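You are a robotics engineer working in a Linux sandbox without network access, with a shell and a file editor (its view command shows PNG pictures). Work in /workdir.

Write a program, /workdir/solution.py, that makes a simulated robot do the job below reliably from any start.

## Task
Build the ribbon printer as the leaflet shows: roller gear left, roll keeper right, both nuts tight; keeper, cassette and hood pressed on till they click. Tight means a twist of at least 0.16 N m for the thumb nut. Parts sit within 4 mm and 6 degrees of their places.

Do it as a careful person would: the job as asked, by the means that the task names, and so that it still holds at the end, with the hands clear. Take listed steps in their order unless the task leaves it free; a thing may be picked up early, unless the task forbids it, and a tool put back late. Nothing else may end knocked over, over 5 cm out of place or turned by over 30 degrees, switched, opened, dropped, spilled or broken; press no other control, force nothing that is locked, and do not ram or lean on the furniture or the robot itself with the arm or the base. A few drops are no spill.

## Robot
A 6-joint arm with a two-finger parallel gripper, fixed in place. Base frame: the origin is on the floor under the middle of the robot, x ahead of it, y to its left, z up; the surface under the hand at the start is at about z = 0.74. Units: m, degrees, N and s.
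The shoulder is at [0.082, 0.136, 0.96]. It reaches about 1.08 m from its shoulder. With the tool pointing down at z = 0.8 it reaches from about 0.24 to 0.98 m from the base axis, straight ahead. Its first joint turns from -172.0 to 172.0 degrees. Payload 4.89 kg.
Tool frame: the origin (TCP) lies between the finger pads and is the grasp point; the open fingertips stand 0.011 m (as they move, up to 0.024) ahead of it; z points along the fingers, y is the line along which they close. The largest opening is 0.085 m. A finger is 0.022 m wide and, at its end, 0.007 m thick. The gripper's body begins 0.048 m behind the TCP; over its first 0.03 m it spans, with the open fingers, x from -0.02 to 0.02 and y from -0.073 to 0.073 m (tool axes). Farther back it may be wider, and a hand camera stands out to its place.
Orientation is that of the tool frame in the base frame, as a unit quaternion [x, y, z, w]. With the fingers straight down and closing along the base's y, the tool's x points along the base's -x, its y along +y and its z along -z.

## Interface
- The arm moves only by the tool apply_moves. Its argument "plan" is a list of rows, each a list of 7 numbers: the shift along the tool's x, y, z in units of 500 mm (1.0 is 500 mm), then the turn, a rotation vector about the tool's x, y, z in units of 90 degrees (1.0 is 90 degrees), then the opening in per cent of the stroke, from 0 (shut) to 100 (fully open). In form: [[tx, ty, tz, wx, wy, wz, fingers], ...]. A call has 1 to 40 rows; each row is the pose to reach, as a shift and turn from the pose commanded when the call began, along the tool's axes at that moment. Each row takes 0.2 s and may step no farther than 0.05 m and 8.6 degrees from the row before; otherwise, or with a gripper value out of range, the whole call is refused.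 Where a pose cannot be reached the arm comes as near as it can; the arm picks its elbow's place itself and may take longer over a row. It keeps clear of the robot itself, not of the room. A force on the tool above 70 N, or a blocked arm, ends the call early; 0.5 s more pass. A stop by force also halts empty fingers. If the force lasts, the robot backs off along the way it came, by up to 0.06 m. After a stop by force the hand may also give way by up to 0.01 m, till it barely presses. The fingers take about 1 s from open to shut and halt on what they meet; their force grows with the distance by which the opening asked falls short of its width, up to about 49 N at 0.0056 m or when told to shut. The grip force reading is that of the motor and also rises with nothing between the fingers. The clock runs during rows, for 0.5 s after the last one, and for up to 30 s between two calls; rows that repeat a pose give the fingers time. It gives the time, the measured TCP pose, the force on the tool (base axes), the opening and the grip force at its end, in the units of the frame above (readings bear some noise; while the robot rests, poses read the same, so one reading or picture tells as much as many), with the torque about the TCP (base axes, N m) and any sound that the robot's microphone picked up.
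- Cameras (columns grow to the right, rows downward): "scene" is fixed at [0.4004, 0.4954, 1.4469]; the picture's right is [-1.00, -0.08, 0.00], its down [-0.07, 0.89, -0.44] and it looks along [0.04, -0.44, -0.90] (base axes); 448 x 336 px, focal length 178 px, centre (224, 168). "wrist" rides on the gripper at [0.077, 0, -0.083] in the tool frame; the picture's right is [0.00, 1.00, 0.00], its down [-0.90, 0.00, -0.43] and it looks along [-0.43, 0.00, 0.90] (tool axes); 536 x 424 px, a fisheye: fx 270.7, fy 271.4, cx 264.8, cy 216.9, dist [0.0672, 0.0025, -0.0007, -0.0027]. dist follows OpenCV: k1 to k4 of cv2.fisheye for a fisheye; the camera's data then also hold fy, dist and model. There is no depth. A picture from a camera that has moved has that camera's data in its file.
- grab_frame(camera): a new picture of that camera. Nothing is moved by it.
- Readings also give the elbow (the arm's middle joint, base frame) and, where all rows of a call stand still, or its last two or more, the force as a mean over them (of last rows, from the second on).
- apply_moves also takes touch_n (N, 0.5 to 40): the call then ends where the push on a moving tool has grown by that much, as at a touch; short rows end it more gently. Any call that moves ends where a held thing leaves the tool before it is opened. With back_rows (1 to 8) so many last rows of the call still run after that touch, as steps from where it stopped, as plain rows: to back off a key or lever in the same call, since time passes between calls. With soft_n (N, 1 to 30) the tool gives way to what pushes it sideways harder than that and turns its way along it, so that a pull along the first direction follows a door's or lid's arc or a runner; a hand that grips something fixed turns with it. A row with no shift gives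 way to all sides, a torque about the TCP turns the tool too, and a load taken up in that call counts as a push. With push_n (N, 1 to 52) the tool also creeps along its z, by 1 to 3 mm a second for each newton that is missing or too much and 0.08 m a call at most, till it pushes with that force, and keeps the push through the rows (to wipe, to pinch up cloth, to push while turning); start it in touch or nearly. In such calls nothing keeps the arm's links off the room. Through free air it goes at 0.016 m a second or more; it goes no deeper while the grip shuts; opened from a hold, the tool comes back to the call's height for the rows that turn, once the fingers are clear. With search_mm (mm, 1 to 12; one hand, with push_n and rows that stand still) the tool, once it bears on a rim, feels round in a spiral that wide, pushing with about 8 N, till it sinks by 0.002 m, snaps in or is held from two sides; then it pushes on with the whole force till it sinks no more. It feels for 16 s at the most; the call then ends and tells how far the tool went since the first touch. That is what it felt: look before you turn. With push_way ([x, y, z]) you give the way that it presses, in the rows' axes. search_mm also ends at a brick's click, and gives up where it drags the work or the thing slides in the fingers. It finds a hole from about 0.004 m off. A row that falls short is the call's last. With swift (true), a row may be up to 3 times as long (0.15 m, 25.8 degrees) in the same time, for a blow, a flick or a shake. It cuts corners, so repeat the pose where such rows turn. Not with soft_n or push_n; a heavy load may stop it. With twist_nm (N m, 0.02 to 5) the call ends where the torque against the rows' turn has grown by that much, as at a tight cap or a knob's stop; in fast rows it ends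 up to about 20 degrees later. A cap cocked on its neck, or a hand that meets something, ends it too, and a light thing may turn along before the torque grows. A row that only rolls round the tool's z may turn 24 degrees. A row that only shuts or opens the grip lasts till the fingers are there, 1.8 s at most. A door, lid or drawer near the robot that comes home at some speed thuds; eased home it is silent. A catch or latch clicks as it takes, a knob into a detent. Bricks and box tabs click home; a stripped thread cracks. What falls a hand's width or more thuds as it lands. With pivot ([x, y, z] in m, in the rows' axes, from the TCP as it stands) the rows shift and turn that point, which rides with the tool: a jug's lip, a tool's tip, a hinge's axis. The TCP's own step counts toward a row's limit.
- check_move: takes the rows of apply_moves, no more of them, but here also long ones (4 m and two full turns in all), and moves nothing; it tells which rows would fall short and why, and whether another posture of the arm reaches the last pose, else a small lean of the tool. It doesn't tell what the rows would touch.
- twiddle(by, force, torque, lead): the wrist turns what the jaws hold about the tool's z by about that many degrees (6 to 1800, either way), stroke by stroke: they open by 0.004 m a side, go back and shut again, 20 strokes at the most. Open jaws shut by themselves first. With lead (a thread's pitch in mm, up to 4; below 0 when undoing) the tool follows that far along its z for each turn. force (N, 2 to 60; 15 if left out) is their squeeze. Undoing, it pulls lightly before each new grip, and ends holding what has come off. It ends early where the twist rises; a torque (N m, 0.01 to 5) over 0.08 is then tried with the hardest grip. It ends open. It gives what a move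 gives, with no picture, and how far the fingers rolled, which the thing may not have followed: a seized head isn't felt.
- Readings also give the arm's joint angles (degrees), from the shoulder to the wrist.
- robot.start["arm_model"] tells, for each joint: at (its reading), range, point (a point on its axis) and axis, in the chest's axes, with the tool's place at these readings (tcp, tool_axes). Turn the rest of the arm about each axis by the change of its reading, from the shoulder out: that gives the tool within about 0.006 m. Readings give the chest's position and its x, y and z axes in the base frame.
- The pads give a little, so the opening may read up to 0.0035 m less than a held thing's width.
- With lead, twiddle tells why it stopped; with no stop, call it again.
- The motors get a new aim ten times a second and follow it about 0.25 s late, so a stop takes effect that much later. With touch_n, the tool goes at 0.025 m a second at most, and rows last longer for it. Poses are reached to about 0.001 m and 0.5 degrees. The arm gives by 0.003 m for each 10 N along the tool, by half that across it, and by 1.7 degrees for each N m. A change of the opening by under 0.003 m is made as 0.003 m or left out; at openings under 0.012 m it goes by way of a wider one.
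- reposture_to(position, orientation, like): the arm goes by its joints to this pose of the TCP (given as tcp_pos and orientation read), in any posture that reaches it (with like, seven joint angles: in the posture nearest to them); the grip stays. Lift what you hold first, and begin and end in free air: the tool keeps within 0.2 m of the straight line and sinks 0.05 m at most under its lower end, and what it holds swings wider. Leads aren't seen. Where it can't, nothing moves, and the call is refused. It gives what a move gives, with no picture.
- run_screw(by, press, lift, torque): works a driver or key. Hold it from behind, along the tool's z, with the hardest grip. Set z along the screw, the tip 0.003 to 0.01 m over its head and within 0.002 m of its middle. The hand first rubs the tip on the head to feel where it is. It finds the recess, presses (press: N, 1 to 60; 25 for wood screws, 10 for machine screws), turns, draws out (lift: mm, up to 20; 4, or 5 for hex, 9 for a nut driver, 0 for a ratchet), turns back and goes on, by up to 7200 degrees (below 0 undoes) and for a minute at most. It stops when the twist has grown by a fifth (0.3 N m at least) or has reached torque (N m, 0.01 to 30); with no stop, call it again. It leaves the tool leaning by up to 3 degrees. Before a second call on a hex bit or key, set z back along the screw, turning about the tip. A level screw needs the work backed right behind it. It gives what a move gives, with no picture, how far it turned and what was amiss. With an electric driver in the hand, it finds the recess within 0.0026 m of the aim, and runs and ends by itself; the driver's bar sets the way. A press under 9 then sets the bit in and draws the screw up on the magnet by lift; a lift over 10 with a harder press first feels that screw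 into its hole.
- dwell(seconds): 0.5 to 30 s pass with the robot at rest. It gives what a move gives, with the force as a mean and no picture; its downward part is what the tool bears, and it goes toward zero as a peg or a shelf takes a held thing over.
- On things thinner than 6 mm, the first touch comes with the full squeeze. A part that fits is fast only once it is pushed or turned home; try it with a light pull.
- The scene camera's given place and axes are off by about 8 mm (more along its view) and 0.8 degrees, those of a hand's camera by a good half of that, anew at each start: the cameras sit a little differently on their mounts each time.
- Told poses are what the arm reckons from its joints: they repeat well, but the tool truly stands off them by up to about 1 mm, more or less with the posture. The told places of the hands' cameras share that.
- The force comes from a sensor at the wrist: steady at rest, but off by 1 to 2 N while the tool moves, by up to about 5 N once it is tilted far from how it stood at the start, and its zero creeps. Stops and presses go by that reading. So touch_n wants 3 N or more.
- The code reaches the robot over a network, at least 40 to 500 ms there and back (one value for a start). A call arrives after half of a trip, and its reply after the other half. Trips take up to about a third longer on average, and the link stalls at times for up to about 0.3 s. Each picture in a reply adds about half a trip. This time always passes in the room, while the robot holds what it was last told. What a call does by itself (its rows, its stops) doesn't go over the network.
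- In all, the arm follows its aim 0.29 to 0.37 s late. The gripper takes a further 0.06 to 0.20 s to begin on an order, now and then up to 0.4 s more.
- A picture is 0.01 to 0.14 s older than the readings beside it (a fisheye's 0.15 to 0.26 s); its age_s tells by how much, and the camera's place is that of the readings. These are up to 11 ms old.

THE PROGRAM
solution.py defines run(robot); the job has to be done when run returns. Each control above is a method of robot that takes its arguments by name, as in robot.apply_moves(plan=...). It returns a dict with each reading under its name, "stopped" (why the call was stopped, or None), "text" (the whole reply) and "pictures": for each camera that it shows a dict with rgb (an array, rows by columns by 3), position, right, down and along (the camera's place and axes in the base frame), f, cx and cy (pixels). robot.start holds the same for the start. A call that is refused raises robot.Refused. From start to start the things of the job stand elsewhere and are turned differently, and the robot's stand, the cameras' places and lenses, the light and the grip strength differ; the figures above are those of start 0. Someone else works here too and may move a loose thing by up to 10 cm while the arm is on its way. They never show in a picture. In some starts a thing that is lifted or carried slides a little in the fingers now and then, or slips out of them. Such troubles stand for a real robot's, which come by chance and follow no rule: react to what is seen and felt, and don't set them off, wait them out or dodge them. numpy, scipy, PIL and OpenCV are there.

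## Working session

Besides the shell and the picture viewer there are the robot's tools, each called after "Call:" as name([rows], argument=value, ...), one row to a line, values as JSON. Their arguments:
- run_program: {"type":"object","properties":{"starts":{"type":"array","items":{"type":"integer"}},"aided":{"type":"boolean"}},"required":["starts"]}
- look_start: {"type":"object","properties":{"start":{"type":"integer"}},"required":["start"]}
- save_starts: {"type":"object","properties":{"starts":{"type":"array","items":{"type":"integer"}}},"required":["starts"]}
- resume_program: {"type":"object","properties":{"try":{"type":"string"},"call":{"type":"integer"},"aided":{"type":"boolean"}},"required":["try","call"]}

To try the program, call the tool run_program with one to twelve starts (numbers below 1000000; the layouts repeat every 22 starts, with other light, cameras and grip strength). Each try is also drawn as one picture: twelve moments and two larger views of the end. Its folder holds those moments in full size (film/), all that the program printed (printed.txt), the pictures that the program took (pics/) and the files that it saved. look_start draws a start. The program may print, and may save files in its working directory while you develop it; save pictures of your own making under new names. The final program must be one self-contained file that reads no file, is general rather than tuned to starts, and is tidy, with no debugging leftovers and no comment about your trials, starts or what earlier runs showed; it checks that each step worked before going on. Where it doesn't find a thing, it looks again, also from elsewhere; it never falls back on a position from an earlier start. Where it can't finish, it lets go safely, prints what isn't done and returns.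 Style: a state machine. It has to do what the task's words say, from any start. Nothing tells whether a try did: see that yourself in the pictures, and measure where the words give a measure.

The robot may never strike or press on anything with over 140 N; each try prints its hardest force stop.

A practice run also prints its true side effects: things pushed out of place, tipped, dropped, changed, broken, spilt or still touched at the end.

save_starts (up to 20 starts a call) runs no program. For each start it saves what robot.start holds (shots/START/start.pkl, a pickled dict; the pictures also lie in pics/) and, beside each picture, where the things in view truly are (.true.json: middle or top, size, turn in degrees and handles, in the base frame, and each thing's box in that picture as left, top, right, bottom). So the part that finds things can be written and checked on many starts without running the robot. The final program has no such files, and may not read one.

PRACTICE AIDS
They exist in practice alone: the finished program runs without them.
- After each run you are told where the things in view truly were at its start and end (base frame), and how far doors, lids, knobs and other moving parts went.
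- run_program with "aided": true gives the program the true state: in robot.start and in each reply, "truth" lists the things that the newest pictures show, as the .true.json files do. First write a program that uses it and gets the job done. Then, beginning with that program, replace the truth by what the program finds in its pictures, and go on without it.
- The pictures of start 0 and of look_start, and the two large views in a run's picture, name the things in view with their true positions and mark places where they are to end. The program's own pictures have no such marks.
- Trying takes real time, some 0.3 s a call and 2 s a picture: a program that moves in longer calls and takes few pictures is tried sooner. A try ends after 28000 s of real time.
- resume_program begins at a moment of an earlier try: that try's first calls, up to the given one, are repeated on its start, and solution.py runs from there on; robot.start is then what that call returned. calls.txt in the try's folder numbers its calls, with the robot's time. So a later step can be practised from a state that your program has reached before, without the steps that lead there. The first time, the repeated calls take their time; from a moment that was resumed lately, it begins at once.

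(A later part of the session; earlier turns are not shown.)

```bash
cd /workdir && cat dev/l_build.py dev/j_jobs.py
```

```text
# ---------------------------------------------------------------- the state machine

CLEARANCE, HOVER = 0.018, 0.007
NUT_GRIP, NUT_TWIST = HOLDS["nut"][0].tool(0, 0), 0.24
MOST_MISHAPS = 9


class Builder(Watcher):
    """Each state is a method that does its step, checks it and returns the next state."""

    def __init__(self, robot):
        super().__init__(robot)
        self.todo = list(JOBS)
        self.views, self.doubtful = [], []
        self.move, self.final, self.width = None, False, 0.0
        self.stage, self.mishaps, self.jams, self.guide_stands = self.survey, 0, 0, False

    def run(self):
        state = self.survey
        while state is not None:
            try:
                state = state()
            except Trouble as trouble:
                print(f"Mishap: {trouble}.")
                self.mishaps += 1
                state = self.recover if self.mishaps <= MOST_MISHAPS and self.todo else self.give_up

    @property
    def job(self):
        return self.todo[0]

    @property
    def seat(self):
        return self.scene.poses[self.job.base] @ self.job.seat

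    @property
    def above_seat(self):
        return (self.arm.tool @ self.grasp)[2, 3] - self.seat[2, 3]

    def tool_for(self, goal, like):
        """The tool pose, near the one given, that puts the held part at the goal."""
        return nearest_alike(self.held, goal, like @ self.grasp) @ inverse(self.grasp)

    def upright_over(self, tool, opening):
        """Brings the hand, fingers straight down, to just over this pose; a round part may be met from any side."""
        name = self.job.part
        options = [tool @ pose(turn(UP, spin)) for spin in range(0, 360, 15 if is_round(name) else 180)]
        for option in sorted(options, key=lambda T: apart(T, self.arm.tool)[1]):
            if self.planner.price(name, option, opening, [0.03 * UP]) is not None:
                self.go(shifted(option, 0.03 * UP), opening)
                return option
        raise Trouble(f"there is no room for the hand over the {name}")

    def note_leaflet(self):
        leaflet = find_leaflet(self.views, self.scene.poses["body"][:3, 3], self.scene.blockers())
        if leaflet is not None:
            self.scene.put("leaflet", leaflet)

    def note_rest(self):
        roller = self.scene.poses["roller"]
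        if 0.015 < roller[2, 3] - self.scene.table < 0.024 and abs(roller[2, 2]) < 0.02:
            self.scene.put("rest", flat_pose(vec(*roller[:2, 3], self.scene.table), bearing(roller[:3, 2])))

    def let_go(self, way=0.035):
        arm = self.arm
        self.scene.put(self.held, arm.tool @ self.grasp)
        self.held = None
        arm.grip(self.move.opening if self.move.hold.use == "fetch" else self.move.hold.width + 0.008)
        if way:
            arm.line(backed(arm.tool, way), 0.012, hold=2)

    # Getting to know the table

    def survey(self):
        scene = self.scene
        self.views, scores = self.sweep(THINGS, (0.6, 0.75, 0.48)[self.mishaps % 3])
        if scores["body"] < FAIR:
            raise Trouble("the printer body wasn't seen")
        self.doubtful = [name for name in THINGS if scores[name] < SURE and name != "body"]
        self.note_leaflet()
        scene.chart(self.views)
        return self.calibrate

    def calibrate(self):
        arm, scene = self.arm, self.scene
        middle = scene.middle("body")
        views = best_views(self.views, middle)[:2]
        choices = dict(self.planner.viewpoints(middle, FULL_OPENING, height=0.11))
        for sides in ((45, 90, 135), (180,), (315, 270, 225)):
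            for side in [side for side in sides if side in choices][:1]:
                self.go(choices[side], FULL_OPENING)
                views.append(arm.look())
                self.views.append(views[-1])
        body = calibrate(arm.lens, views, SHAPES["body"], scene.poses["body"])
        if self.fit("body", views, body)[1] < SURE:
            raise Trouble("the pictures of the printer body don't agree")
        scene.put("body", body)
        for name in [name for name in THINGS if name in scene.poses and name != "body"]:
            if not any(self.relocate(name, view, 0.03) for view in best_views(self.views, scene.middle(name))[:3]):
                self.doubtful.append(name)
        self.note_leaflet()
        scene.chart(self.views)
        self.stage = self.feel_table
        return self.feel_table

    def feel_table(self):
        arm, scene = self.arm, self.scene
        rise = self.touch_table() - scene.table
        scene.table += rise
        scene.poses = {name: shifted(T, rise * UP) for name, T in scene.poses.items()}
        arm.lens.correct(inverse(CAMERA_SEAT) @ shifted(arm.lens.seat, -rise * UP))
        self.stage = self.take_stock
        return self.take_stock

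    def take_stock(self):
        scene = self.scene
        for name in sorted({"spindle", *self.doubtful}, key=THINGS.index):
            if name not in scene.poses or not self.examine(name, scene.middle(name)):
                self.lose(name)
                self.search(name)
        self.note_rest()
        if np.linalg.norm((scene.middle("spindle") - scene.middle("block"))[:2]) < 0.004:
            scene.put("spindle", shifted(scene.poses["spindle"], UP * (self.seat - scene.poses["spindle"])[2, 3]))
            scene.bases["spindle"] = "block"
            self.todo.pop(0)
        self.stage, self.mishaps = self.plan, 0
        return self.plan

    # Fetching a part

    def plan(self):
        if not self.todo:
            return self.finish
        job, scene = self.job, self.scene
        was_lost = job.part in self.lost
        for name in (job.base, job.part):
            if name in self.lost:
                self.search(name)
        T = scene.poses[job.part]
        seat = nearest_alike(job.part, self.seat, T)
        offset = (T - seat)[:3, 3]
        if was_lost and np.linalg.norm(offset[:2]) < 2.5 * MM and offset[2] < job.slack and apart(T, seat)[1] < 5:
            return self.meet_nut if kind_of(job.part) == "nut" else self.tick_off if job.push_fit is None else self.press_on
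        self.move = self.planner.next_move(job.part, T, self.seat, job.entry + CLEARANCE)
        if self.move is None:
            self.lose(job.part)
            raise Trouble(f"there is no room to take the {job.part}")
        self.final = apart(self.move.goal, self.seat)[0] < 1 * MM
        return self.reach

    def reach(self):
        arm, scene, name = self.arm, self.scene, self.job.part
        before = scene.poses[name]
        self.go(backed(self.move.pick, APPROACH), self.move.opening)
        view = arm.look()
        self.glance(view, name)
        if not self.relocate(name, view):
            self.lose(name)
            raise Trouble(f"the {name} isn't where it was")
        if name == "roller":
            self.note_rest()
        now = nearest_alike(name, scene.poses[name], before)
        scene.put(name, now)
        self.move = self.move._replace(pick=now @ inverse(before) @ self.move.pick)
        distance, angle = apart(before, now)
        if distance > 0.005 or angle > 6 or scene.room(self.move.pick, self.move.opening, (name,)) < 0:
            return self.plan
        return self.take

    def take(self):
        arm, name, hold = self.arm, self.job.part, self.move.hold
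        askew = hold.use == "fetch"
        arm.line(backed(self.move.pick, 0.035), hold=1)
        met = not arm.line(self.move.pick, 0.005, hold=2, touch_n=6)
        if not met:
            arm.grip(hold.width - (0.018 if askew else 0.008))
        if met or not (arm.opening > hold.width - 0.014 if askew else -0.005 < arm.opening - hold.width < 0.003):
            self.lose(name)
            raise Trouble(f"the fingers didn't close squarely on the {name}")
        view = arm.look()
        if askew:
            self.note_squaring(name, view)
        else:
            self.relocate(name, view, 0)
        self.note_grasp(name, view)
        self.width, self.jams, self.guide_stands = arm.opening, 0, False
        if not arm.shift(UP * (0.034 if name == "reel" else 0.015), 0.008, hold=2):
            raise Trouble(f"the {name} didn't come up")
        self.gauge_grasp(arm.look())
        return self.carry

    def carry(self):
        goal, rise = (self.seat, self.job.entry + CLEARANCE) if self.final else (self.move.goal, CLEARANCE)
        self.go(self.tool_for(shifted(goal, rise * UP), self.move.place))
        return self.align if self.final else self.set_down

    def set_down(self):
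        arm, name, goal = self.arm, self.held, self.move.goal
        self.gauge_grasp(arm.look())
        tool = self.tool_for(goal, arm.tool)
        arm.line(shifted(tool, HOVER * UP))
        arm.line(shifted(tool, -0.02 * UP), 0.003, touch_n=4)
        self.let_go()
        T = self.scene.poses[name]
        if T[2, 2] < 0.99 or abs(T[2, 3] - self.scene.table) > 3 * MM:
            self.lose(name)
        return self.plan

    def put_aside(self):
        """Chooses a bare spot at which the held part can be put down as it sits in the fingers now."""
        tool = self.planner.way_down(self.held, self.arm.tool, self.grasp, self.arm.opening + 0.008)
        if tool is None:
            raise Trouble(f"there is no place to put the {self.held} down")
        self.move, self.final = self.move._replace(place=tool, goal=tool @ self.grasp), False
        return self.carry

    # Fitting it

    def align(self):
        arm, job = self.arm, self.job
        for _ in range(4):
            view = arm.look()
            if not self.gauge_grasp(view):
                raise Trouble(f"the {job.part} doesn't show well in the fingers")
            if not self.relocate(job.guide, view) and not self.guide_stands:
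                return self.find_guide
            if self.scene.room(self.tool_for(self.seat, arm.tool), arm.opening + 0.004) < -0.5 * MM:
                return self.put_aside
            goal = self.tool_for(shifted(self.seat, (job.entry + HOVER) * UP), arm.tool)
            aside, (distance, angle) = np.linalg.norm((goal - arm.tool)[:2, 3]), apart(goal, arm.tool)
            if aside < 0.6 * MM and distance < 2 * MM and angle < 0.5:
                break
            if aside > 0.008:
                return self.carry
            arm.line(goal, 0.01, hold=3)
        return self.insert

    def find_guide(self):
        """Looks from above for what the part goes on, when that doesn't show past the part in the fingers."""
        guide, before = self.job.guide, self.seat
        if not self.relocate(guide, self.look_at(self.seat[:3, 3], 0, 0.16)):
            self.lose(guide)
            self.search(guide)
        self.guide_stands = apart(before, self.seat)[0] < 3 * MM
        return self.carry

    def insert(self):
        arm, job = self.arm, self.job
        arm.heard.clear()
        above, below = (self.tool_for(shifted(self.seat, rise * UP), arm.tool) for rise in (job.entry + HOVER, -2 * MM))
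        arm.follow([above] + straight(above, below, 0.003), touch_n=5)
        for _ in range(2):
            if self.above_seat > job.slack and arm.opening > self.width - 0.003:
                arm.follow([arm.tool] * 4, push_n=10, search_mm=3, push_way=arm.downward)
                arm.shift(-(self.above_seat + 2 * MM) * UP, 0.003, touch_n=5)
        if self.above_seat > job.slack or arm.opening < self.width - 0.003:
            self.jams += 1
            raise Trouble(f"the {job.part} didn't go in")
        if job.push_fit is not None:
            return self.press
        return self.regrip_nut if kind_of(job.part) == "nut" else self.release

    def regrip_nut(self):
        """Lets the nut go on its stud and stands the hand upright over it."""
        arm, on_stud = self.arm, shifted(self.seat, self.above_seat * UP)
        self.let_go(0)
        self.scene.put(self.job.part, on_stud)
        arm.line(pose(tool_axes(-UP, arm.tool[:3, 1]), (on_stud @ NUT_GRIP)[:3, 3]), 0.005, hold=2)
        return self.tighten

    def meet_nut(self):
        """Brings the fingers round a nut that sits on its stud already."""
        on_stud = shifted(self.seat, (self.scene.poses[self.job.part] - self.seat)[2, 3] * UP)
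        if not self.arm.line(self.upright_over(on_stud @ NUT_GRIP, 0.033), 0.005, hold=2, touch_n=6):
            raise Trouble(f"the fingers met something over {self.job.part}")
        return self.tighten

    def tighten(self):
        arm = self.arm
        for _ in range(6):
            arm.call("twiddle", by=1080, force=15, torque=NUT_TWIST, lead=1.0)
            if "rose to the torque" not in (arm.stopped or ""):
                continue
            if (arm.tool - self.seat @ NUT_GRIP)[2, 3] < 3 * MM:
                arm.line(backed(arm.tool, 0.035), 0.012, hold=2)
                return self.verify
            arm.call("twiddle", by=-360, force=30, lead=-1.0)
        self.lose(self.job.part)
        raise Trouble(f"{self.job.part} didn't come tight")

    def press(self):
        self.arm.push_home(48)
        if not self.arm.clicked and self.above_seat > 3 * MM:
            self.jams += 1
            raise Trouble(f"the {self.job.part} didn't go home")
        return self.release

    def release(self):
        self.let_go()
        return self.verify if self.job.push_fit is None or self.arm.clicked else self.press_on

    def press_on(self):
        """Presses a push fit with the fingertips, when the grip alone didn't bring it home."""
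        arm, (opening, height) = self.arm, self.job.push_fit
        tool = self.upright_over(self.seat @ pose(tool_down(180), UP * (height + fingertip(opening))), opening)
        arm.line(shifted(tool, -0.003 * UP), 0.003, touch_n=6)
        arm.push_home(52)
        arm.shift(0.035 * UP, hold=2)
        if not arm.clicked:
            raise Trouble(f"the {self.job.part} didn't click")
        return self.verify

    def verify(self):
        """Sees that the part is in its seat. A click or the nut's twist outweighs a poor picture."""
        job, scene = self.job, self.scene
        for skip in (None, 0, 3):
            view = self.arm.look() if skip is None else self.look_at(self.seat[:3, 3], skip)
            self.relocate(job.base, view, 0)
            seat = nearest_alike(job.part, self.seat, scene.poses[job.part])
            T, score = self.fit(job.part, [view], seat, (1.5, 1.5, 1.5, 1, 1, 1))
            if score > 0.8 * LIKELY and apart(T, seat)[0] < 3.5 * MM:
                scene.put(job.part, T)
                return self.tick_off
        if job.push_fit is not None or kind_of(job.part) == "nut":
            return self.tick_off
        self.lose(job.part)
        raise Trouble(f"the {job.part} isn't in its seat")

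    def tick_off(self):
        job, scene = self.job, self.scene
        seat = nearest_alike(job.part, self.seat, scene.poses[job.part])
        play = (scene.poses[job.part] - seat)[:3, 3] * (1, 1, 0) * (job.base != "body")
        scene.put(job.part, shifted(seat, play))
        scene.bases[job.part] = job.base
        if job.part == "keeper":
            scene.put("reel", scene.poses["spindle"])
            for name in ("spindle", "roll", "keeper"):
                scene.remove(name)
            scene.bases["reel"] = "block"
        self.todo.pop(0)
        self.mishaps = 0
        return self.plan

    # Mishaps and the end

    def recover(self):
        """Frees the hand, sees whether it still holds its part, and takes the step up again."""
        arm = self.arm
        if self.held is not None:
            arm.dwell()
            if arm.opening < self.width - 0.004:
                self.lost[self.held] = apply(arm.tool @ self.grasp, shape_of(self.held).centre)
                self.held = None
        if self.held is None:
            if self.move is not None and arm.opening < self.move.opening - 0.004:
                arm.grip(min(self.move.opening, arm.opening + 0.01))
            if arm.tool[2, 3] < self.scene.table + 0.16:
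                arm.line(backed(arm.tool, 0.04), 0.012, hold=2)
            return self.stage
        rise = self.job.entry + HOVER - self.above_seat
        if np.linalg.norm((arm.tool @ self.grasp - self.seat)[:2, 3]) < 0.02 and rise > 0:
            arm.shift(rise * UP, 0.006, hold=2)
        self.gauge_grasp(arm.look())
        self.guide_stands = False
        return self.put_aside if self.jams >= 2 or self.mishaps % 3 == 0 else self.carry

    def give_up(self):
        arm = self.arm
        try:
            if self.held is not None:
                self.put_aside()
                self.carry()
                self.set_down()
        except Trouble:
            if self.held is not None:
                arm.shift(-0.3 * UP, 0.005, touch_n=5)
                self.let_go()
        arm.shift(0.05 * UP)
        print("Not done:", ", ".join(f"{job.part} on {job.base}" for job in self.todo) or "the last look")
        return None

    def finish(self):
        self.look_at(self.scene.middle("body"), height=0.16)
        print("The printer is built.")
        return None


def run(robot):
    Builder(robot).run()


# ---------------------------------------------------------------- the steps of the leaflet

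ALONG_X = turn(vec(0, 1, 0), 90)


class Job:
    """A part, what it goes on and its seat there; all sizes are in millimetres.

    Entry is the height above the seat at which the part first meets anything, and up to the slack it counts as in.
    A push fit has the opening and the height on the part at which fingertips can press it home."""

    def __init__(self, part, base, seat, entry, slack, axes=None, push_fit=None, guide=None):
        self.part, self.base, self.guide = part, base, guide or base
        self.seat, self.entry, self.slack = pose(axes, np.array(seat) * MM), entry * MM, slack * MM
        self.push_fit = push_fit and np.array(push_fit) * MM


JOBS = [
    Job("spindle", "block", (0, 0, 4), 24, 2.5),
    Job("roller", "body", (0, -68.85, 31.2), 17, 2.5, ALONG_X),
    Job("head", "body", (0, -80.2, 45), 23, 2),
    Job("nut 1", "body", (-STUD[0], STUD[1], 56), 12, 7),
    Job("nut 2", "body", (STUD[0], STUD[1], 56), 12, 7),
    Job("cassette", "body", (0, -25.8, 8), 7, 4.2, push_fit=(8, 32)),
    Job("roll", "spindle", (0, 0, 27), 77, 3.5),
    Job("keeper", "spindle", (0, 0, 77), 27, 5, push_fit=(28, 3), guide="roll"),
    Job("reel", "body", (-52, 48.2, 43.9), 19, 3, ALONG_X),
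    Job("hood", "body", (0, 50.6, 45), 28, 13, push_fit=(22, 35)),
]
```

```bash
cd /workdir && cat dev/h_scene.py dev/i_plan.py
```

```text
# ---------------------------------------------------------------- the table and what stands on it

def squared(T):
    """The same round part, turned about its axis so that its y axis is level."""
    level = np.cross(UP, T[:3, 2])
    return pose(tool_axes(T[:3, 2], level), T[:3, 3]) if np.linalg.norm(level) > 0.2 else T


def nearest_alike(name, goal, T):
    """Of the poses that put the part at the goal, the one that is nearest to its pose T."""
    if is_round(name):
        axis = np.cross(T[:3, 2], goal[:3, 2])
        return pose(turn(axis, angle_between(T[:3, 2], goal[:3, 2])) @ T[:3, :3], goal[:3, 3])
    turns = (0, 180) if kind_of(name) in HALF_TURN_ALIKE else (0,)
    return min((goal @ pose(turn(UP, t)) for t in turns), key=lambda G: apart(G, T)[1])


@functools.lru_cache(maxsize=None)
def hand_points(opening_mm):
    """Points on the hand, and how much room each of them wants."""
    pieces = hand_shape(opening_mm).pieces
    tip = fingertip(opening_mm * MM)
    fingers = Solid(*[p for p in pieces if p[2][2] > tip / MM - 50]).skin(6 * MM)
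    points = np.vstack([fingers, Solid(*[p for p in pieces if p[2][2] <= tip / MM - 50]).skin(13 * MM)])
    return points, np.interp(tip - points[:, 2], (0.03, 0.05, 0.09), (0, 2 * MM, 6 * MM))


@functools.lru_cache(maxsize=None)
def skin_of(kind):
    return SHAPES[kind].skin(8 * MM)


class Scene:
    """Where things are, and how much room they leave."""

    CELL, SPAN, CLUTTER_HEIGHT, BACKDROP = 0.005, 1.25, 0.032, 0.06

    def __init__(self, model, table):
        self.model, self.table = model, table
        self.poses, self.bases = {}, {}
        self.grid = plan_grid(model.base * (1, 1, 0), self.SPAN, self.CELL)
        self.bare = np.zeros(self.grid.shape[:2], bool)
        self.seen = np.zeros(self.grid.shape[:2], bool)
        self.to_clutter = np.ones(self.grid.shape[:2])

    def middle(self, name):
        return apply(self.poses[name], shape_of(name).centre)

    def put(self, name, T):
        """Notes a thing's pose; what is fitted to it moves along."""
        for rider in [rider for rider, base in self.bases.items() if base == name]:
            self.put(rider, T @ inverse(self.poses[name]) @ self.poses[rider])
        self.poses[name] = T

    def move(self, name, T):
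        """Notes a thing's pose; what it is fitted to slides along, unless the thing has come off."""
        if name in self.bases:
            change = nearest_alike(name, T, self.poses[name]) @ inverse(self.poses[name])
            before, after = self.middle(name), apply(change, self.middle(name))
            if change[2, 2] > 0.99 and abs(after[2] - before[2]) < 0.008:
                slide = flat_pose((*after[:2], before[2]), bearing(change[:3, 0])) @ pose(p=-before)
                self.move(self.bases[name], slide @ self.poses[self.bases[name]])
                return
            del self.bases[name]
        self.put(name, T)

    def remove(self, name):
        self.poses.pop(name, None)
        self.bases.pop(name, None)

    def blockers(self, *skip):
        return [(shape_of(name), T) for name, T in self.poses.items() if name not in skip + ("leaflet",)]

    def chart(self, views):
        """Notes where these pictures show bare table, and where something unknown lies."""
        for view in views:
            ground = self.grid + UP * self.table
            pixels = view.project(ground)
            shown = view.shows(pixels) & (np.linalg.norm(ground - view.eye, axis=2) < 2.3 * (view.eye[2] - self.table))
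            shown[shown] = unhidden(view, ground[shown], self.blockers())
            self.bare |= shown & (view.sample("wood", pixels) > 0.3)
            self.seen |= shown
        unknown = ndimage.binary_opening(self.seen & ~self.bare, np.ones((3, 3)))
        self.to_clutter = ndimage.distance_transform_edt(~unknown) * self.CELL

    def cells(self, points):
        index = np.rint((points[:, :2] - self.grid[0, 0, :2]) / self.CELL).astype(int)
        return tuple(np.clip(index, 0, len(self.grid) - 1).T)

    def novelty(self, view, name):
        """For every fourth pixel: how much more it looks like the named thing than like what is known to be there."""
        pixels = np.dstack(np.mgrid[2:PICTURE_SIZE[0]:4, 2:PICTURE_SIZE[1]:4][::-1])
        rays = view.lens.rays(pixels.reshape(-1, 2)) @ view.camera[:3, :3].T
        nearest = (view.eye[2] - self.table) / np.maximum(-rays[:, 2], 0.01)
        ground = self.cells(view.eye + rays * nearest[:, None])
        expected = np.where(self.to_clutter[ground] > self.CELL, "wood", "clutter")
        for shape, T in self.blockers(name):
            into = inverse(T)
            length, piece, _ = shape.cast(apply(into, view.eye), rays @ into[:3, :3].T)
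            expected[length < nearest] = shape.paints[piece[length < nearest]]
            nearest = np.minimum(nearest, length)
        expected = expected.reshape(pixels.shape[:2])
        known = np.float32(expected == "clutter")
        for paint in set(expected.ravel()) & set(PAINTS):
            known = np.maximum(known, ndimage.maximum_filter(expected == paint, 3) * view.sample(paint, pixels))
        own = np.max([view.sample(paint, pixels) for paint in set(shape_of(name).paints) - {"none", "hole"}], axis=0)
        return np.float32(np.clip(own - known, 0, 1) * view.shows(pixels))

    def blobs(self, views, name, near, within, most=3):
        """Points in space, round this one, at which the pictures agree on something new in the thing's paints."""
        cell = max(3 * MM, within / 60)
        layers = self.table + np.arange(0.005, 0.1, cell)
        grid = plan_grid(vec(near[0], near[1], 0), within, cell).reshape(-1, 1, 3) + np.outer(layers, UP)
        total, count = np.zeros(grid.shape[:2]), np.zeros(grid.shape[:2])
        for view in views:
            size = view.lens.focal[0] / 4 * shape_of(name).radius / (view.eye[2] - self.table)
            pixels = view.project(grid)
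            shown = view.shows(pixels)
            total += shown * np.log(0.01 + pick(cv2.GaussianBlur(self.novelty(view, name), (0, 0), size / 3), pixels / 4 - 0.5))
            count += shown
        merit = np.exp((total + 0.3 * math.log(0.01)) / (count + 0.3))
        found = []
        while len(found) < most and merit.max() > 0.03:
            found.append(grid.reshape(-1, 3)[merit.argmax()])
            merit[np.linalg.norm((grid - found[-1]) * (1, 1, 0.4), axis=2) < shape_of(name).radius + 0.015] = 0
        return found

    def gaps(self, points, skip=(), cap=0.1):
        """The distance of each point from the nearest known thing, up to the cap."""
        gaps = np.full(len(points), cap)
        for name, T in self.poses.items():
            if name in skip:
                continue
            shape, local = shape_of(name), apply(inverse(T), points)
            if name == "leaflet":
                beside = np.minimum(np.abs(local[:, 0]) - shape.high[0] - 5 * MM, local[:, 2] + self.BACKDROP)
                gaps = np.minimum(gaps, np.max([local[:, 2], local[:, 1] - shape.high[1], beside], axis=0) - 3 * MM)
                continue
            near = (np.abs(local - shape.centre) < shape.high - shape.centre + cap).all(axis=1)
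            if near.any():
                gaps[near] = np.minimum(gaps[near], shape.distance(local[near]))
        return gaps

    def room(self, tool, opening, skip=(), load=None):
        """The room to spare round the arm, the hand and its load at this tool pose (below 0: too little)."""
        joints = self.model.joints(tool)
        if joints is None:
            return -1.0
        points, wanted = hand_points(2 * round(opening / MM / 2))
        points = apply(tool, points)
        height = points[:, 2] - self.table
        over_clutter = np.maximum(self.to_clutter[self.cells(points)], height - self.CLUTTER_HEIGHT)
        ground = np.where(wanted > 0, np.minimum(height, over_clutter), 1.0)
        spare = [(np.minimum(self.gaps(points, skip, 0.03), ground) - wanted).min(), 4 * height.min()]
        elbow, first, second = self.model.links(joints)[1][2:5]
        third = backed(tool, self.model.hand)[:3, 3]
        arm = np.array([first, second, third, (first + second) / 2, (second + third) / 2, third + 0.05 * tool[:3, 2],
                        *[first + (elbow - first) * k / 6 for k in range(1, 4)]])
        bulk = np.r_[[0.07] * 3, [0.052] * 6]
        spare.append((np.minimum(self.gaps(arm, skip), arm[:, 2] - self.table - 0.01) - bulk).min())
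        if load is not None:
            points = apply(tool, load)
            spare += [self.gaps(points, skip, 0.03).min(), points[:, 2].min() - self.table]
        return min(spare)

    def open_spots(self, size, near, skip=()):
        """Bare places within easy reach with this much room all round, the nearest first."""
        bare = ndimage.binary_closing(self.bare, np.ones((3, 3)))
        roomy = (ndimage.distance_transform_edt(bare) * self.CELL > size)[::4, ::4]
        spots = self.grid[::4, ::4][roomy] + UP * self.table
        radius = np.linalg.norm((spots - self.model.base)[:, :2], axis=1)
        spots = spots[(radius > 0.42) & (radius < 0.82)]
        spots = spots[self.gaps(spots + UP * 0.01, skip, 0.2) > size]
        chosen = []
        for spot in spots[np.argsort(np.linalg.norm((spots - near)[:, :2], axis=1))]:
            if all(np.linalg.norm(spot - other) > 0.07 for other in chosen):
                chosen.append(spot)
        return chosen

    def route(self, start, goal, opening, load=None, skip=()):
        """Tool poses that lead up, across and down to the goal; a load is carried as low as there is room for."""
        ends = min(self.room(T, opening, skip, load) for T in (start, goal))
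        step, lowest = (0.04, 0.14 * (apart(start, goal)[0] > 0.06)) if load is None else (0.03, 0)
        for height in np.arange(lowest, 0.4, 0.02) + self.table:
            ups = [self._raised(T, height) for T in (start, goal)]
            across = None if ups[0] is None or ups[1] is None else swing(self.model, *ups, step)
            if across is None:
                continue
            wanted = 0.016 if apart(*ups)[0] > 0.03 else min(0.012, ends - 1 * MM)
            rise = straight(start, ups[0], step / 2) if apart(start, ups[0])[0] > 1 * MM else []
            sink = straight(ups[1], goal, step / 2) if apart(goal, ups[1])[0] > 1 * MM else []
            between = [T for A, B in zip([ups[0]] + across, across) for T in straight(A, B, 0.02)]
            if all(self.room(T, opening, skip, load) > wanted for T in between) \
                    and all(self.room(T, opening, skip, load) > min(ends, 0.004) - 1 * MM for T in rise + sink):
                return rise + across + sink
        return None

    def _raised(self, tool, height):
        """The pose lifted to this height, and drawn in if that would be out of reach."""
        lift = max(0.0, height - tool[2, 3])
        inward = unit((self.model.base - tool[:3, 3]) * (1, 1, 0))
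        for share in (0, 0.15, 0.4, 0.8):
            raised = shifted(tool, lift * (UP + share * inward))
            if lift == 0 or self.model.margin(raised) > 0:
                return raised
        return None


# ---------------------------------------------------------------- choosing grasps

class Hold:
    """A way to take a part. The fingers close across its z axis; all sizes are in millimetres.

    The pads bear at the given height on that axis and reach past it by the depth. Their corners keep within the
    limits: over a floor, under a top and not too far past the axis, so that the part can lie on those sides.
    Slants are angles between the tool and the axis, sides are the turns round it at which the width holds.
    A hold is used to fit the part, to fetch it askew from afar, or to turn it over."""

    def __init__(self, use, width, height, depth, limits=(), slants=(0, 12, 24, 36), sides=range(0, 360, 15)):
        self.use, self.width, self.height, self.depth, self.sides = use, width * MM, height, depth, sides
        self.floor, self.top, self.past = (*limits, *(-math.inf, math.inf, math.inf)[len(limits):])
        self.openings = [FULL_OPENING] if use == "fetch" else [self.width + play for play in (0.024, 0.014, 0.008)]
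        self.slants = sorted({sign * slant for slant in slants for sign in (-1, 1)}, key=abs)

    def tool(self, slant, side):
        """The tool's pose in the part's frame."""
        R = turn(UP, side) @ turn(vec(0, 1, 0), slant) @ tool_down(180)
        cos, sin = -R[2, 2], math.hypot(R[0, 2], R[1, 2])
        height = self.height - self.depth * cos
        height = max(height, self.floor + 11 * sin) if cos >= 0 else min(height, self.top - 11 * sin)
        tip = UP * height + unit(R[:, 2] * (1, 1, 0)) * min(self.depth * sin, self.past - 11 * abs(cos))
        return pose(R, tip * MM - R[:, 2] * fingertip(self.width))


ASKEW = [side + turned for side in (0, 180) for turned in (-42, -28, -14, 0, 14, 28, 42)]
TURNING = (15, 35, 45, 55, 72, 90, 108, 125, 135, 145, 162, 180)
HOLDS = {
    "roller": [Hold("fit", 17.8, 0, 7, slants=(90, 78, 102, 66, 114))],
    "head": [Hold("fit", 35.7, 6.5, 9, (1.5,), (0, 12, 24, 36, 46), (0, 180)),
             Hold("fetch", 40, 6.5, 9, (1.5,), (38, 46), ASKEW),
             Hold("turn", 35.7, 5.5, 9, (1.5, 9.5), TURNING, (0, 180))],
    "nut": [Hold("fit", 23, 10, 9, (3,)), Hold("turn", 23, 9.5, 9, (2, 13.5, 10), TURNING)],
    "cassette": [Hold("fit", 31.5, 23, 9, (12,), sides=(0, 180)), Hold("fit", 55, 23, 9, (12,), sides=(90, 270)),
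                 Hold("fetch", 40, 21, 7, (5,), (38, 46), ASKEW),
                 Hold("turn", 31.5, 16, 9, (2, 30), TURNING, (0, 180)),
                 Hold("turn", 55, 16, 9, (2, 30, 14), TURNING, (90, 270))],
    "spindle": [Hold("fit", 24, 56, 8, slants=(0, 20, 35, 45, 52, 58, 65, 75, 90, 107))],
    "roll": [Hold("fit", 54, 37, 11), Hold("turn", 54, 25, 10, (2, 48), TURNING)],
    "keeper": [Hold("fit", 22, 9.5, 9, (4.3,)), Hold("turn", 58, 1.5, 9, (1, 12.5), (72, 90, 108, 120, 128, 140, 160, 180))],
    "reel": [Hold("fit", 54, 52, 10, slants=(45, 52, 60, 68, 90))],
    "hood": [Hold("fit", 14, 43, 9, (36.5,), sides=(0, 180)), Hold("fit", 44, 43, 9, (36.5,), sides=(90, 270))],
}
# The ways in which a part can be put down, the best first. The keeper topples from its rim on to its right side.
RESTS = {
    "roller": [stance("roller", 90)],
    "head": [stance("head", tilt, about=(0, 1, 0)) for tilt in (0, 90, -90, 180)],
    "nut": [stance("nut", tilt) for tilt in (0, 90, 180)],
    "cassette": [stance("cassette"), stance("cassette", 90), stance("cassette", 90, about=(0, 1, 0)), stance("cassette", 180)],
    "spindle": [stance("spindle", 107)],
    "roll": [stance("roll", tilt) for tilt in (0, 90)],
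    "keeper": [stance("keeper", tilt) for tilt in (0, 60, 76, 180)],
    "reel": [stance("reel", 90)],
    "hood": [stance("hood")],
}
APPROACH, MOST_LEAN = 0.05, 70
Move = collections.namedtuple("Move", "cost hold pick opening place goal")


class Planner:
    """Picks a grasp that leaves room both where a part is taken and where it is put."""

    def __init__(self, scene):
        self.scene, self.model = scene, scene.model

    def price(self, name, tool, opening, ways):
        """What a tool pose costs, given the ways on which the hand comes and goes; None if it won't do."""
        poses = [tool] + [shifted(tool, way) for way in ways]
        if lean_of(tool) > MOST_LEAN or abs(tool[2, 1]) > 0.55 or min(self.model.margin(T) for T in poses) < 5:
            return None
        room = 1.0
        for T in poses:
            room = min(room, self.scene.room(T, opening, (name,)))
            if room < 1 * MM:
                return None
        roll = abs(self.model.joints(tool)[5])
        return lean_of(tool) / 12 + max(0.0, 3 - room / (2 * MM)) + roll / 150 + max(0.0, roll - 140) / 10

    def picks(self, name, T, hold, slant):
        found = {}
        for side in hold.sides:
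            tool = T @ hold.tool(slant, side)
            askew = abs(wrap(side, 180)) / 7 * (hold.use == "fetch")
            for extra, opening in enumerate(hold.openings):
                cost = self.price(name, tool, opening, [-APPROACH * tool[:3, 2], 0.03 * UP])
                if cost is not None:
                    found[side] = cost + extra + askew + 6 * abs(tool[2, 1]), tool, opening
                    break
        return found

    def places(self, name, goal, rise, hold, slant, level):
        found = {}
        for side in hold.sides:
            tool = goal @ hold.tool(slant, side)
            if level and abs(tool[2, 1]) > 0.1:
                continue
            cost = self.price(name, tool, hold.width + 0.008, [-0.03 * tool[:3, 2], rise * UP])
            if cost is not None:
                found[side] = cost + 6 * abs(tool[2, 1]), tool
        return found

    def move(self, name, T, goal, rise, known=None):
        """The cheapest way to take the part from T to the goal in one grasp, or None.

        On the way to a stopover, the picks that are known already are given, and any hold will do."""
        stopover = known is not None
        uses = ["fit"] if not stopover else ["fit", "fetch" if min(T[2, 2], goal[2, 2]) > 0.99 else "turn"]
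        best, known = None, known if stopover else {}
        if is_round(name):
            T, goal = squared(T), squared(goal)
        for number, hold in enumerate(HOLDS[kind_of(name)]):
            for slant in hold.slants if hold.use in uses else ():
                least = min(lean_of(goal @ hold.tool(slant, side)) for side in hold.sides)
                if least > MOST_LEAN or (best is not None and least / 12 + number + 0.5 > best.cost):
                    continue
                if (number, slant) not in known:
                    known[number, slant] = self.picks(name, T, hold, slant)
                picks = known[number, slant]
                places = self.places(name, goal, rise, hold, slant, stopover) if picks else {}
                for (a, pick), (b, place) in itertools.product(picks.items(), places.items()):
                    if is_round(name) or a == b or (kind_of(name) in HALF_TURN_ALIKE and abs(a - b) == 180):
                        cost = pick[0] + place[0] + number
                        if best is None or cost < best.cost:
                            best = Move(cost, hold, pick[1], pick[2], place[1], goal)
        return best

    def resting_places(self, name, near, most):
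        """Poses on the bare table at which the part could wait: a list for each way to lie and each spot."""
        spots = self.scene.open_spots(shape_of(name).radius + 0.02, near, (name,))[:most]
        for rests in RESTS[kind_of(name)]:
            yaws = [0] if is_round(name) and abs(rests[2, 2]) > 0.99 else range(0, 360, 30)
            for spot in spots:
                yield [flat_pose(spot, yaw) @ rests for yaw in yaws]

    def stopover(self, name, T, goal, rise, further, spots):
        """A move to a bare spot from which the part can get to the goal with so many further stopovers, or None."""
        known = {}
        for poses in self.resting_places(name, T[:3, 3], spots):
            moves = [self.move(name, T, there, 0.03, known) for there in poses]
            for first in sorted(filter(None, moves), key=lambda move: move.cost)[:2 if further else None]:
                if self.stopover(name, first.goal, goal, rise, further - 1, 1) if further \
                        else self.move(name, first.goal, goal, rise):
                    return first
        return None

    def next_move(self, name, T, goal, rise):
        """The first move of the shortest series that takes the part to the goal, or None."""
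        move = self.move(name, T, goal, rise)
        for further, spots in enumerate((8, 3, 2)):
            move = move or self.stopover(name, T, goal, rise, further, spots)
        return move

    def way_down(self, name, tool, grasp, opening):
        """A tool pose at which the held part, as it sits in the fingers, lies on or just over bare table; or None."""
        spins = [pose(turn(UP, spin)) for spin in (range(0, 360, 15) if is_round(name) else [0])]
        for lift in (0, 0.006, 0.015):
            for poses in self.resting_places(name, tool[:3, 3], 4):
                options = [shifted(there, lift * UP) @ spin @ inverse(grasp) for there in poses for spin in spins]
                for option in sorted(options, key=lambda T: 2 * lean_of(T) + apart(T, tool)[1] + 200 * abs(T[2, 1])):
                    if self.price(name, option, opening, [-0.03 * option[:3, 2], 0.03 * UP]) is not None:
                        return option
        return None

    def viewpoints(self, point, opening, load=None, height=0.115):
        """Tool poses from which the camera sees this point well, the handiest first."""
        out = (point - self.model.base) * (1, 1, 0)
        found = []
        for side in (180, 135, 225, 90, 270, 45, 315):
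            for rise, drawn in itertools.product((0, 0.04, 0.1), (0, 0.04, 0.08, 0.14, 0.2)):
                tool = pose(tool_down(bearing(out) + side), point - unit(out) * drawn + UP * (height + rise))
                if self.model.margin(tool) > 5 and self.scene.room(tool, opening, load=load) > 0.012:
                    found.append((drawn * (1 if side == 180 else 3) + rise / 2, side, tool))
                    break
        return [(side, tool) for _, side, tool in sorted(found, key=lambda f: f[0])]
```

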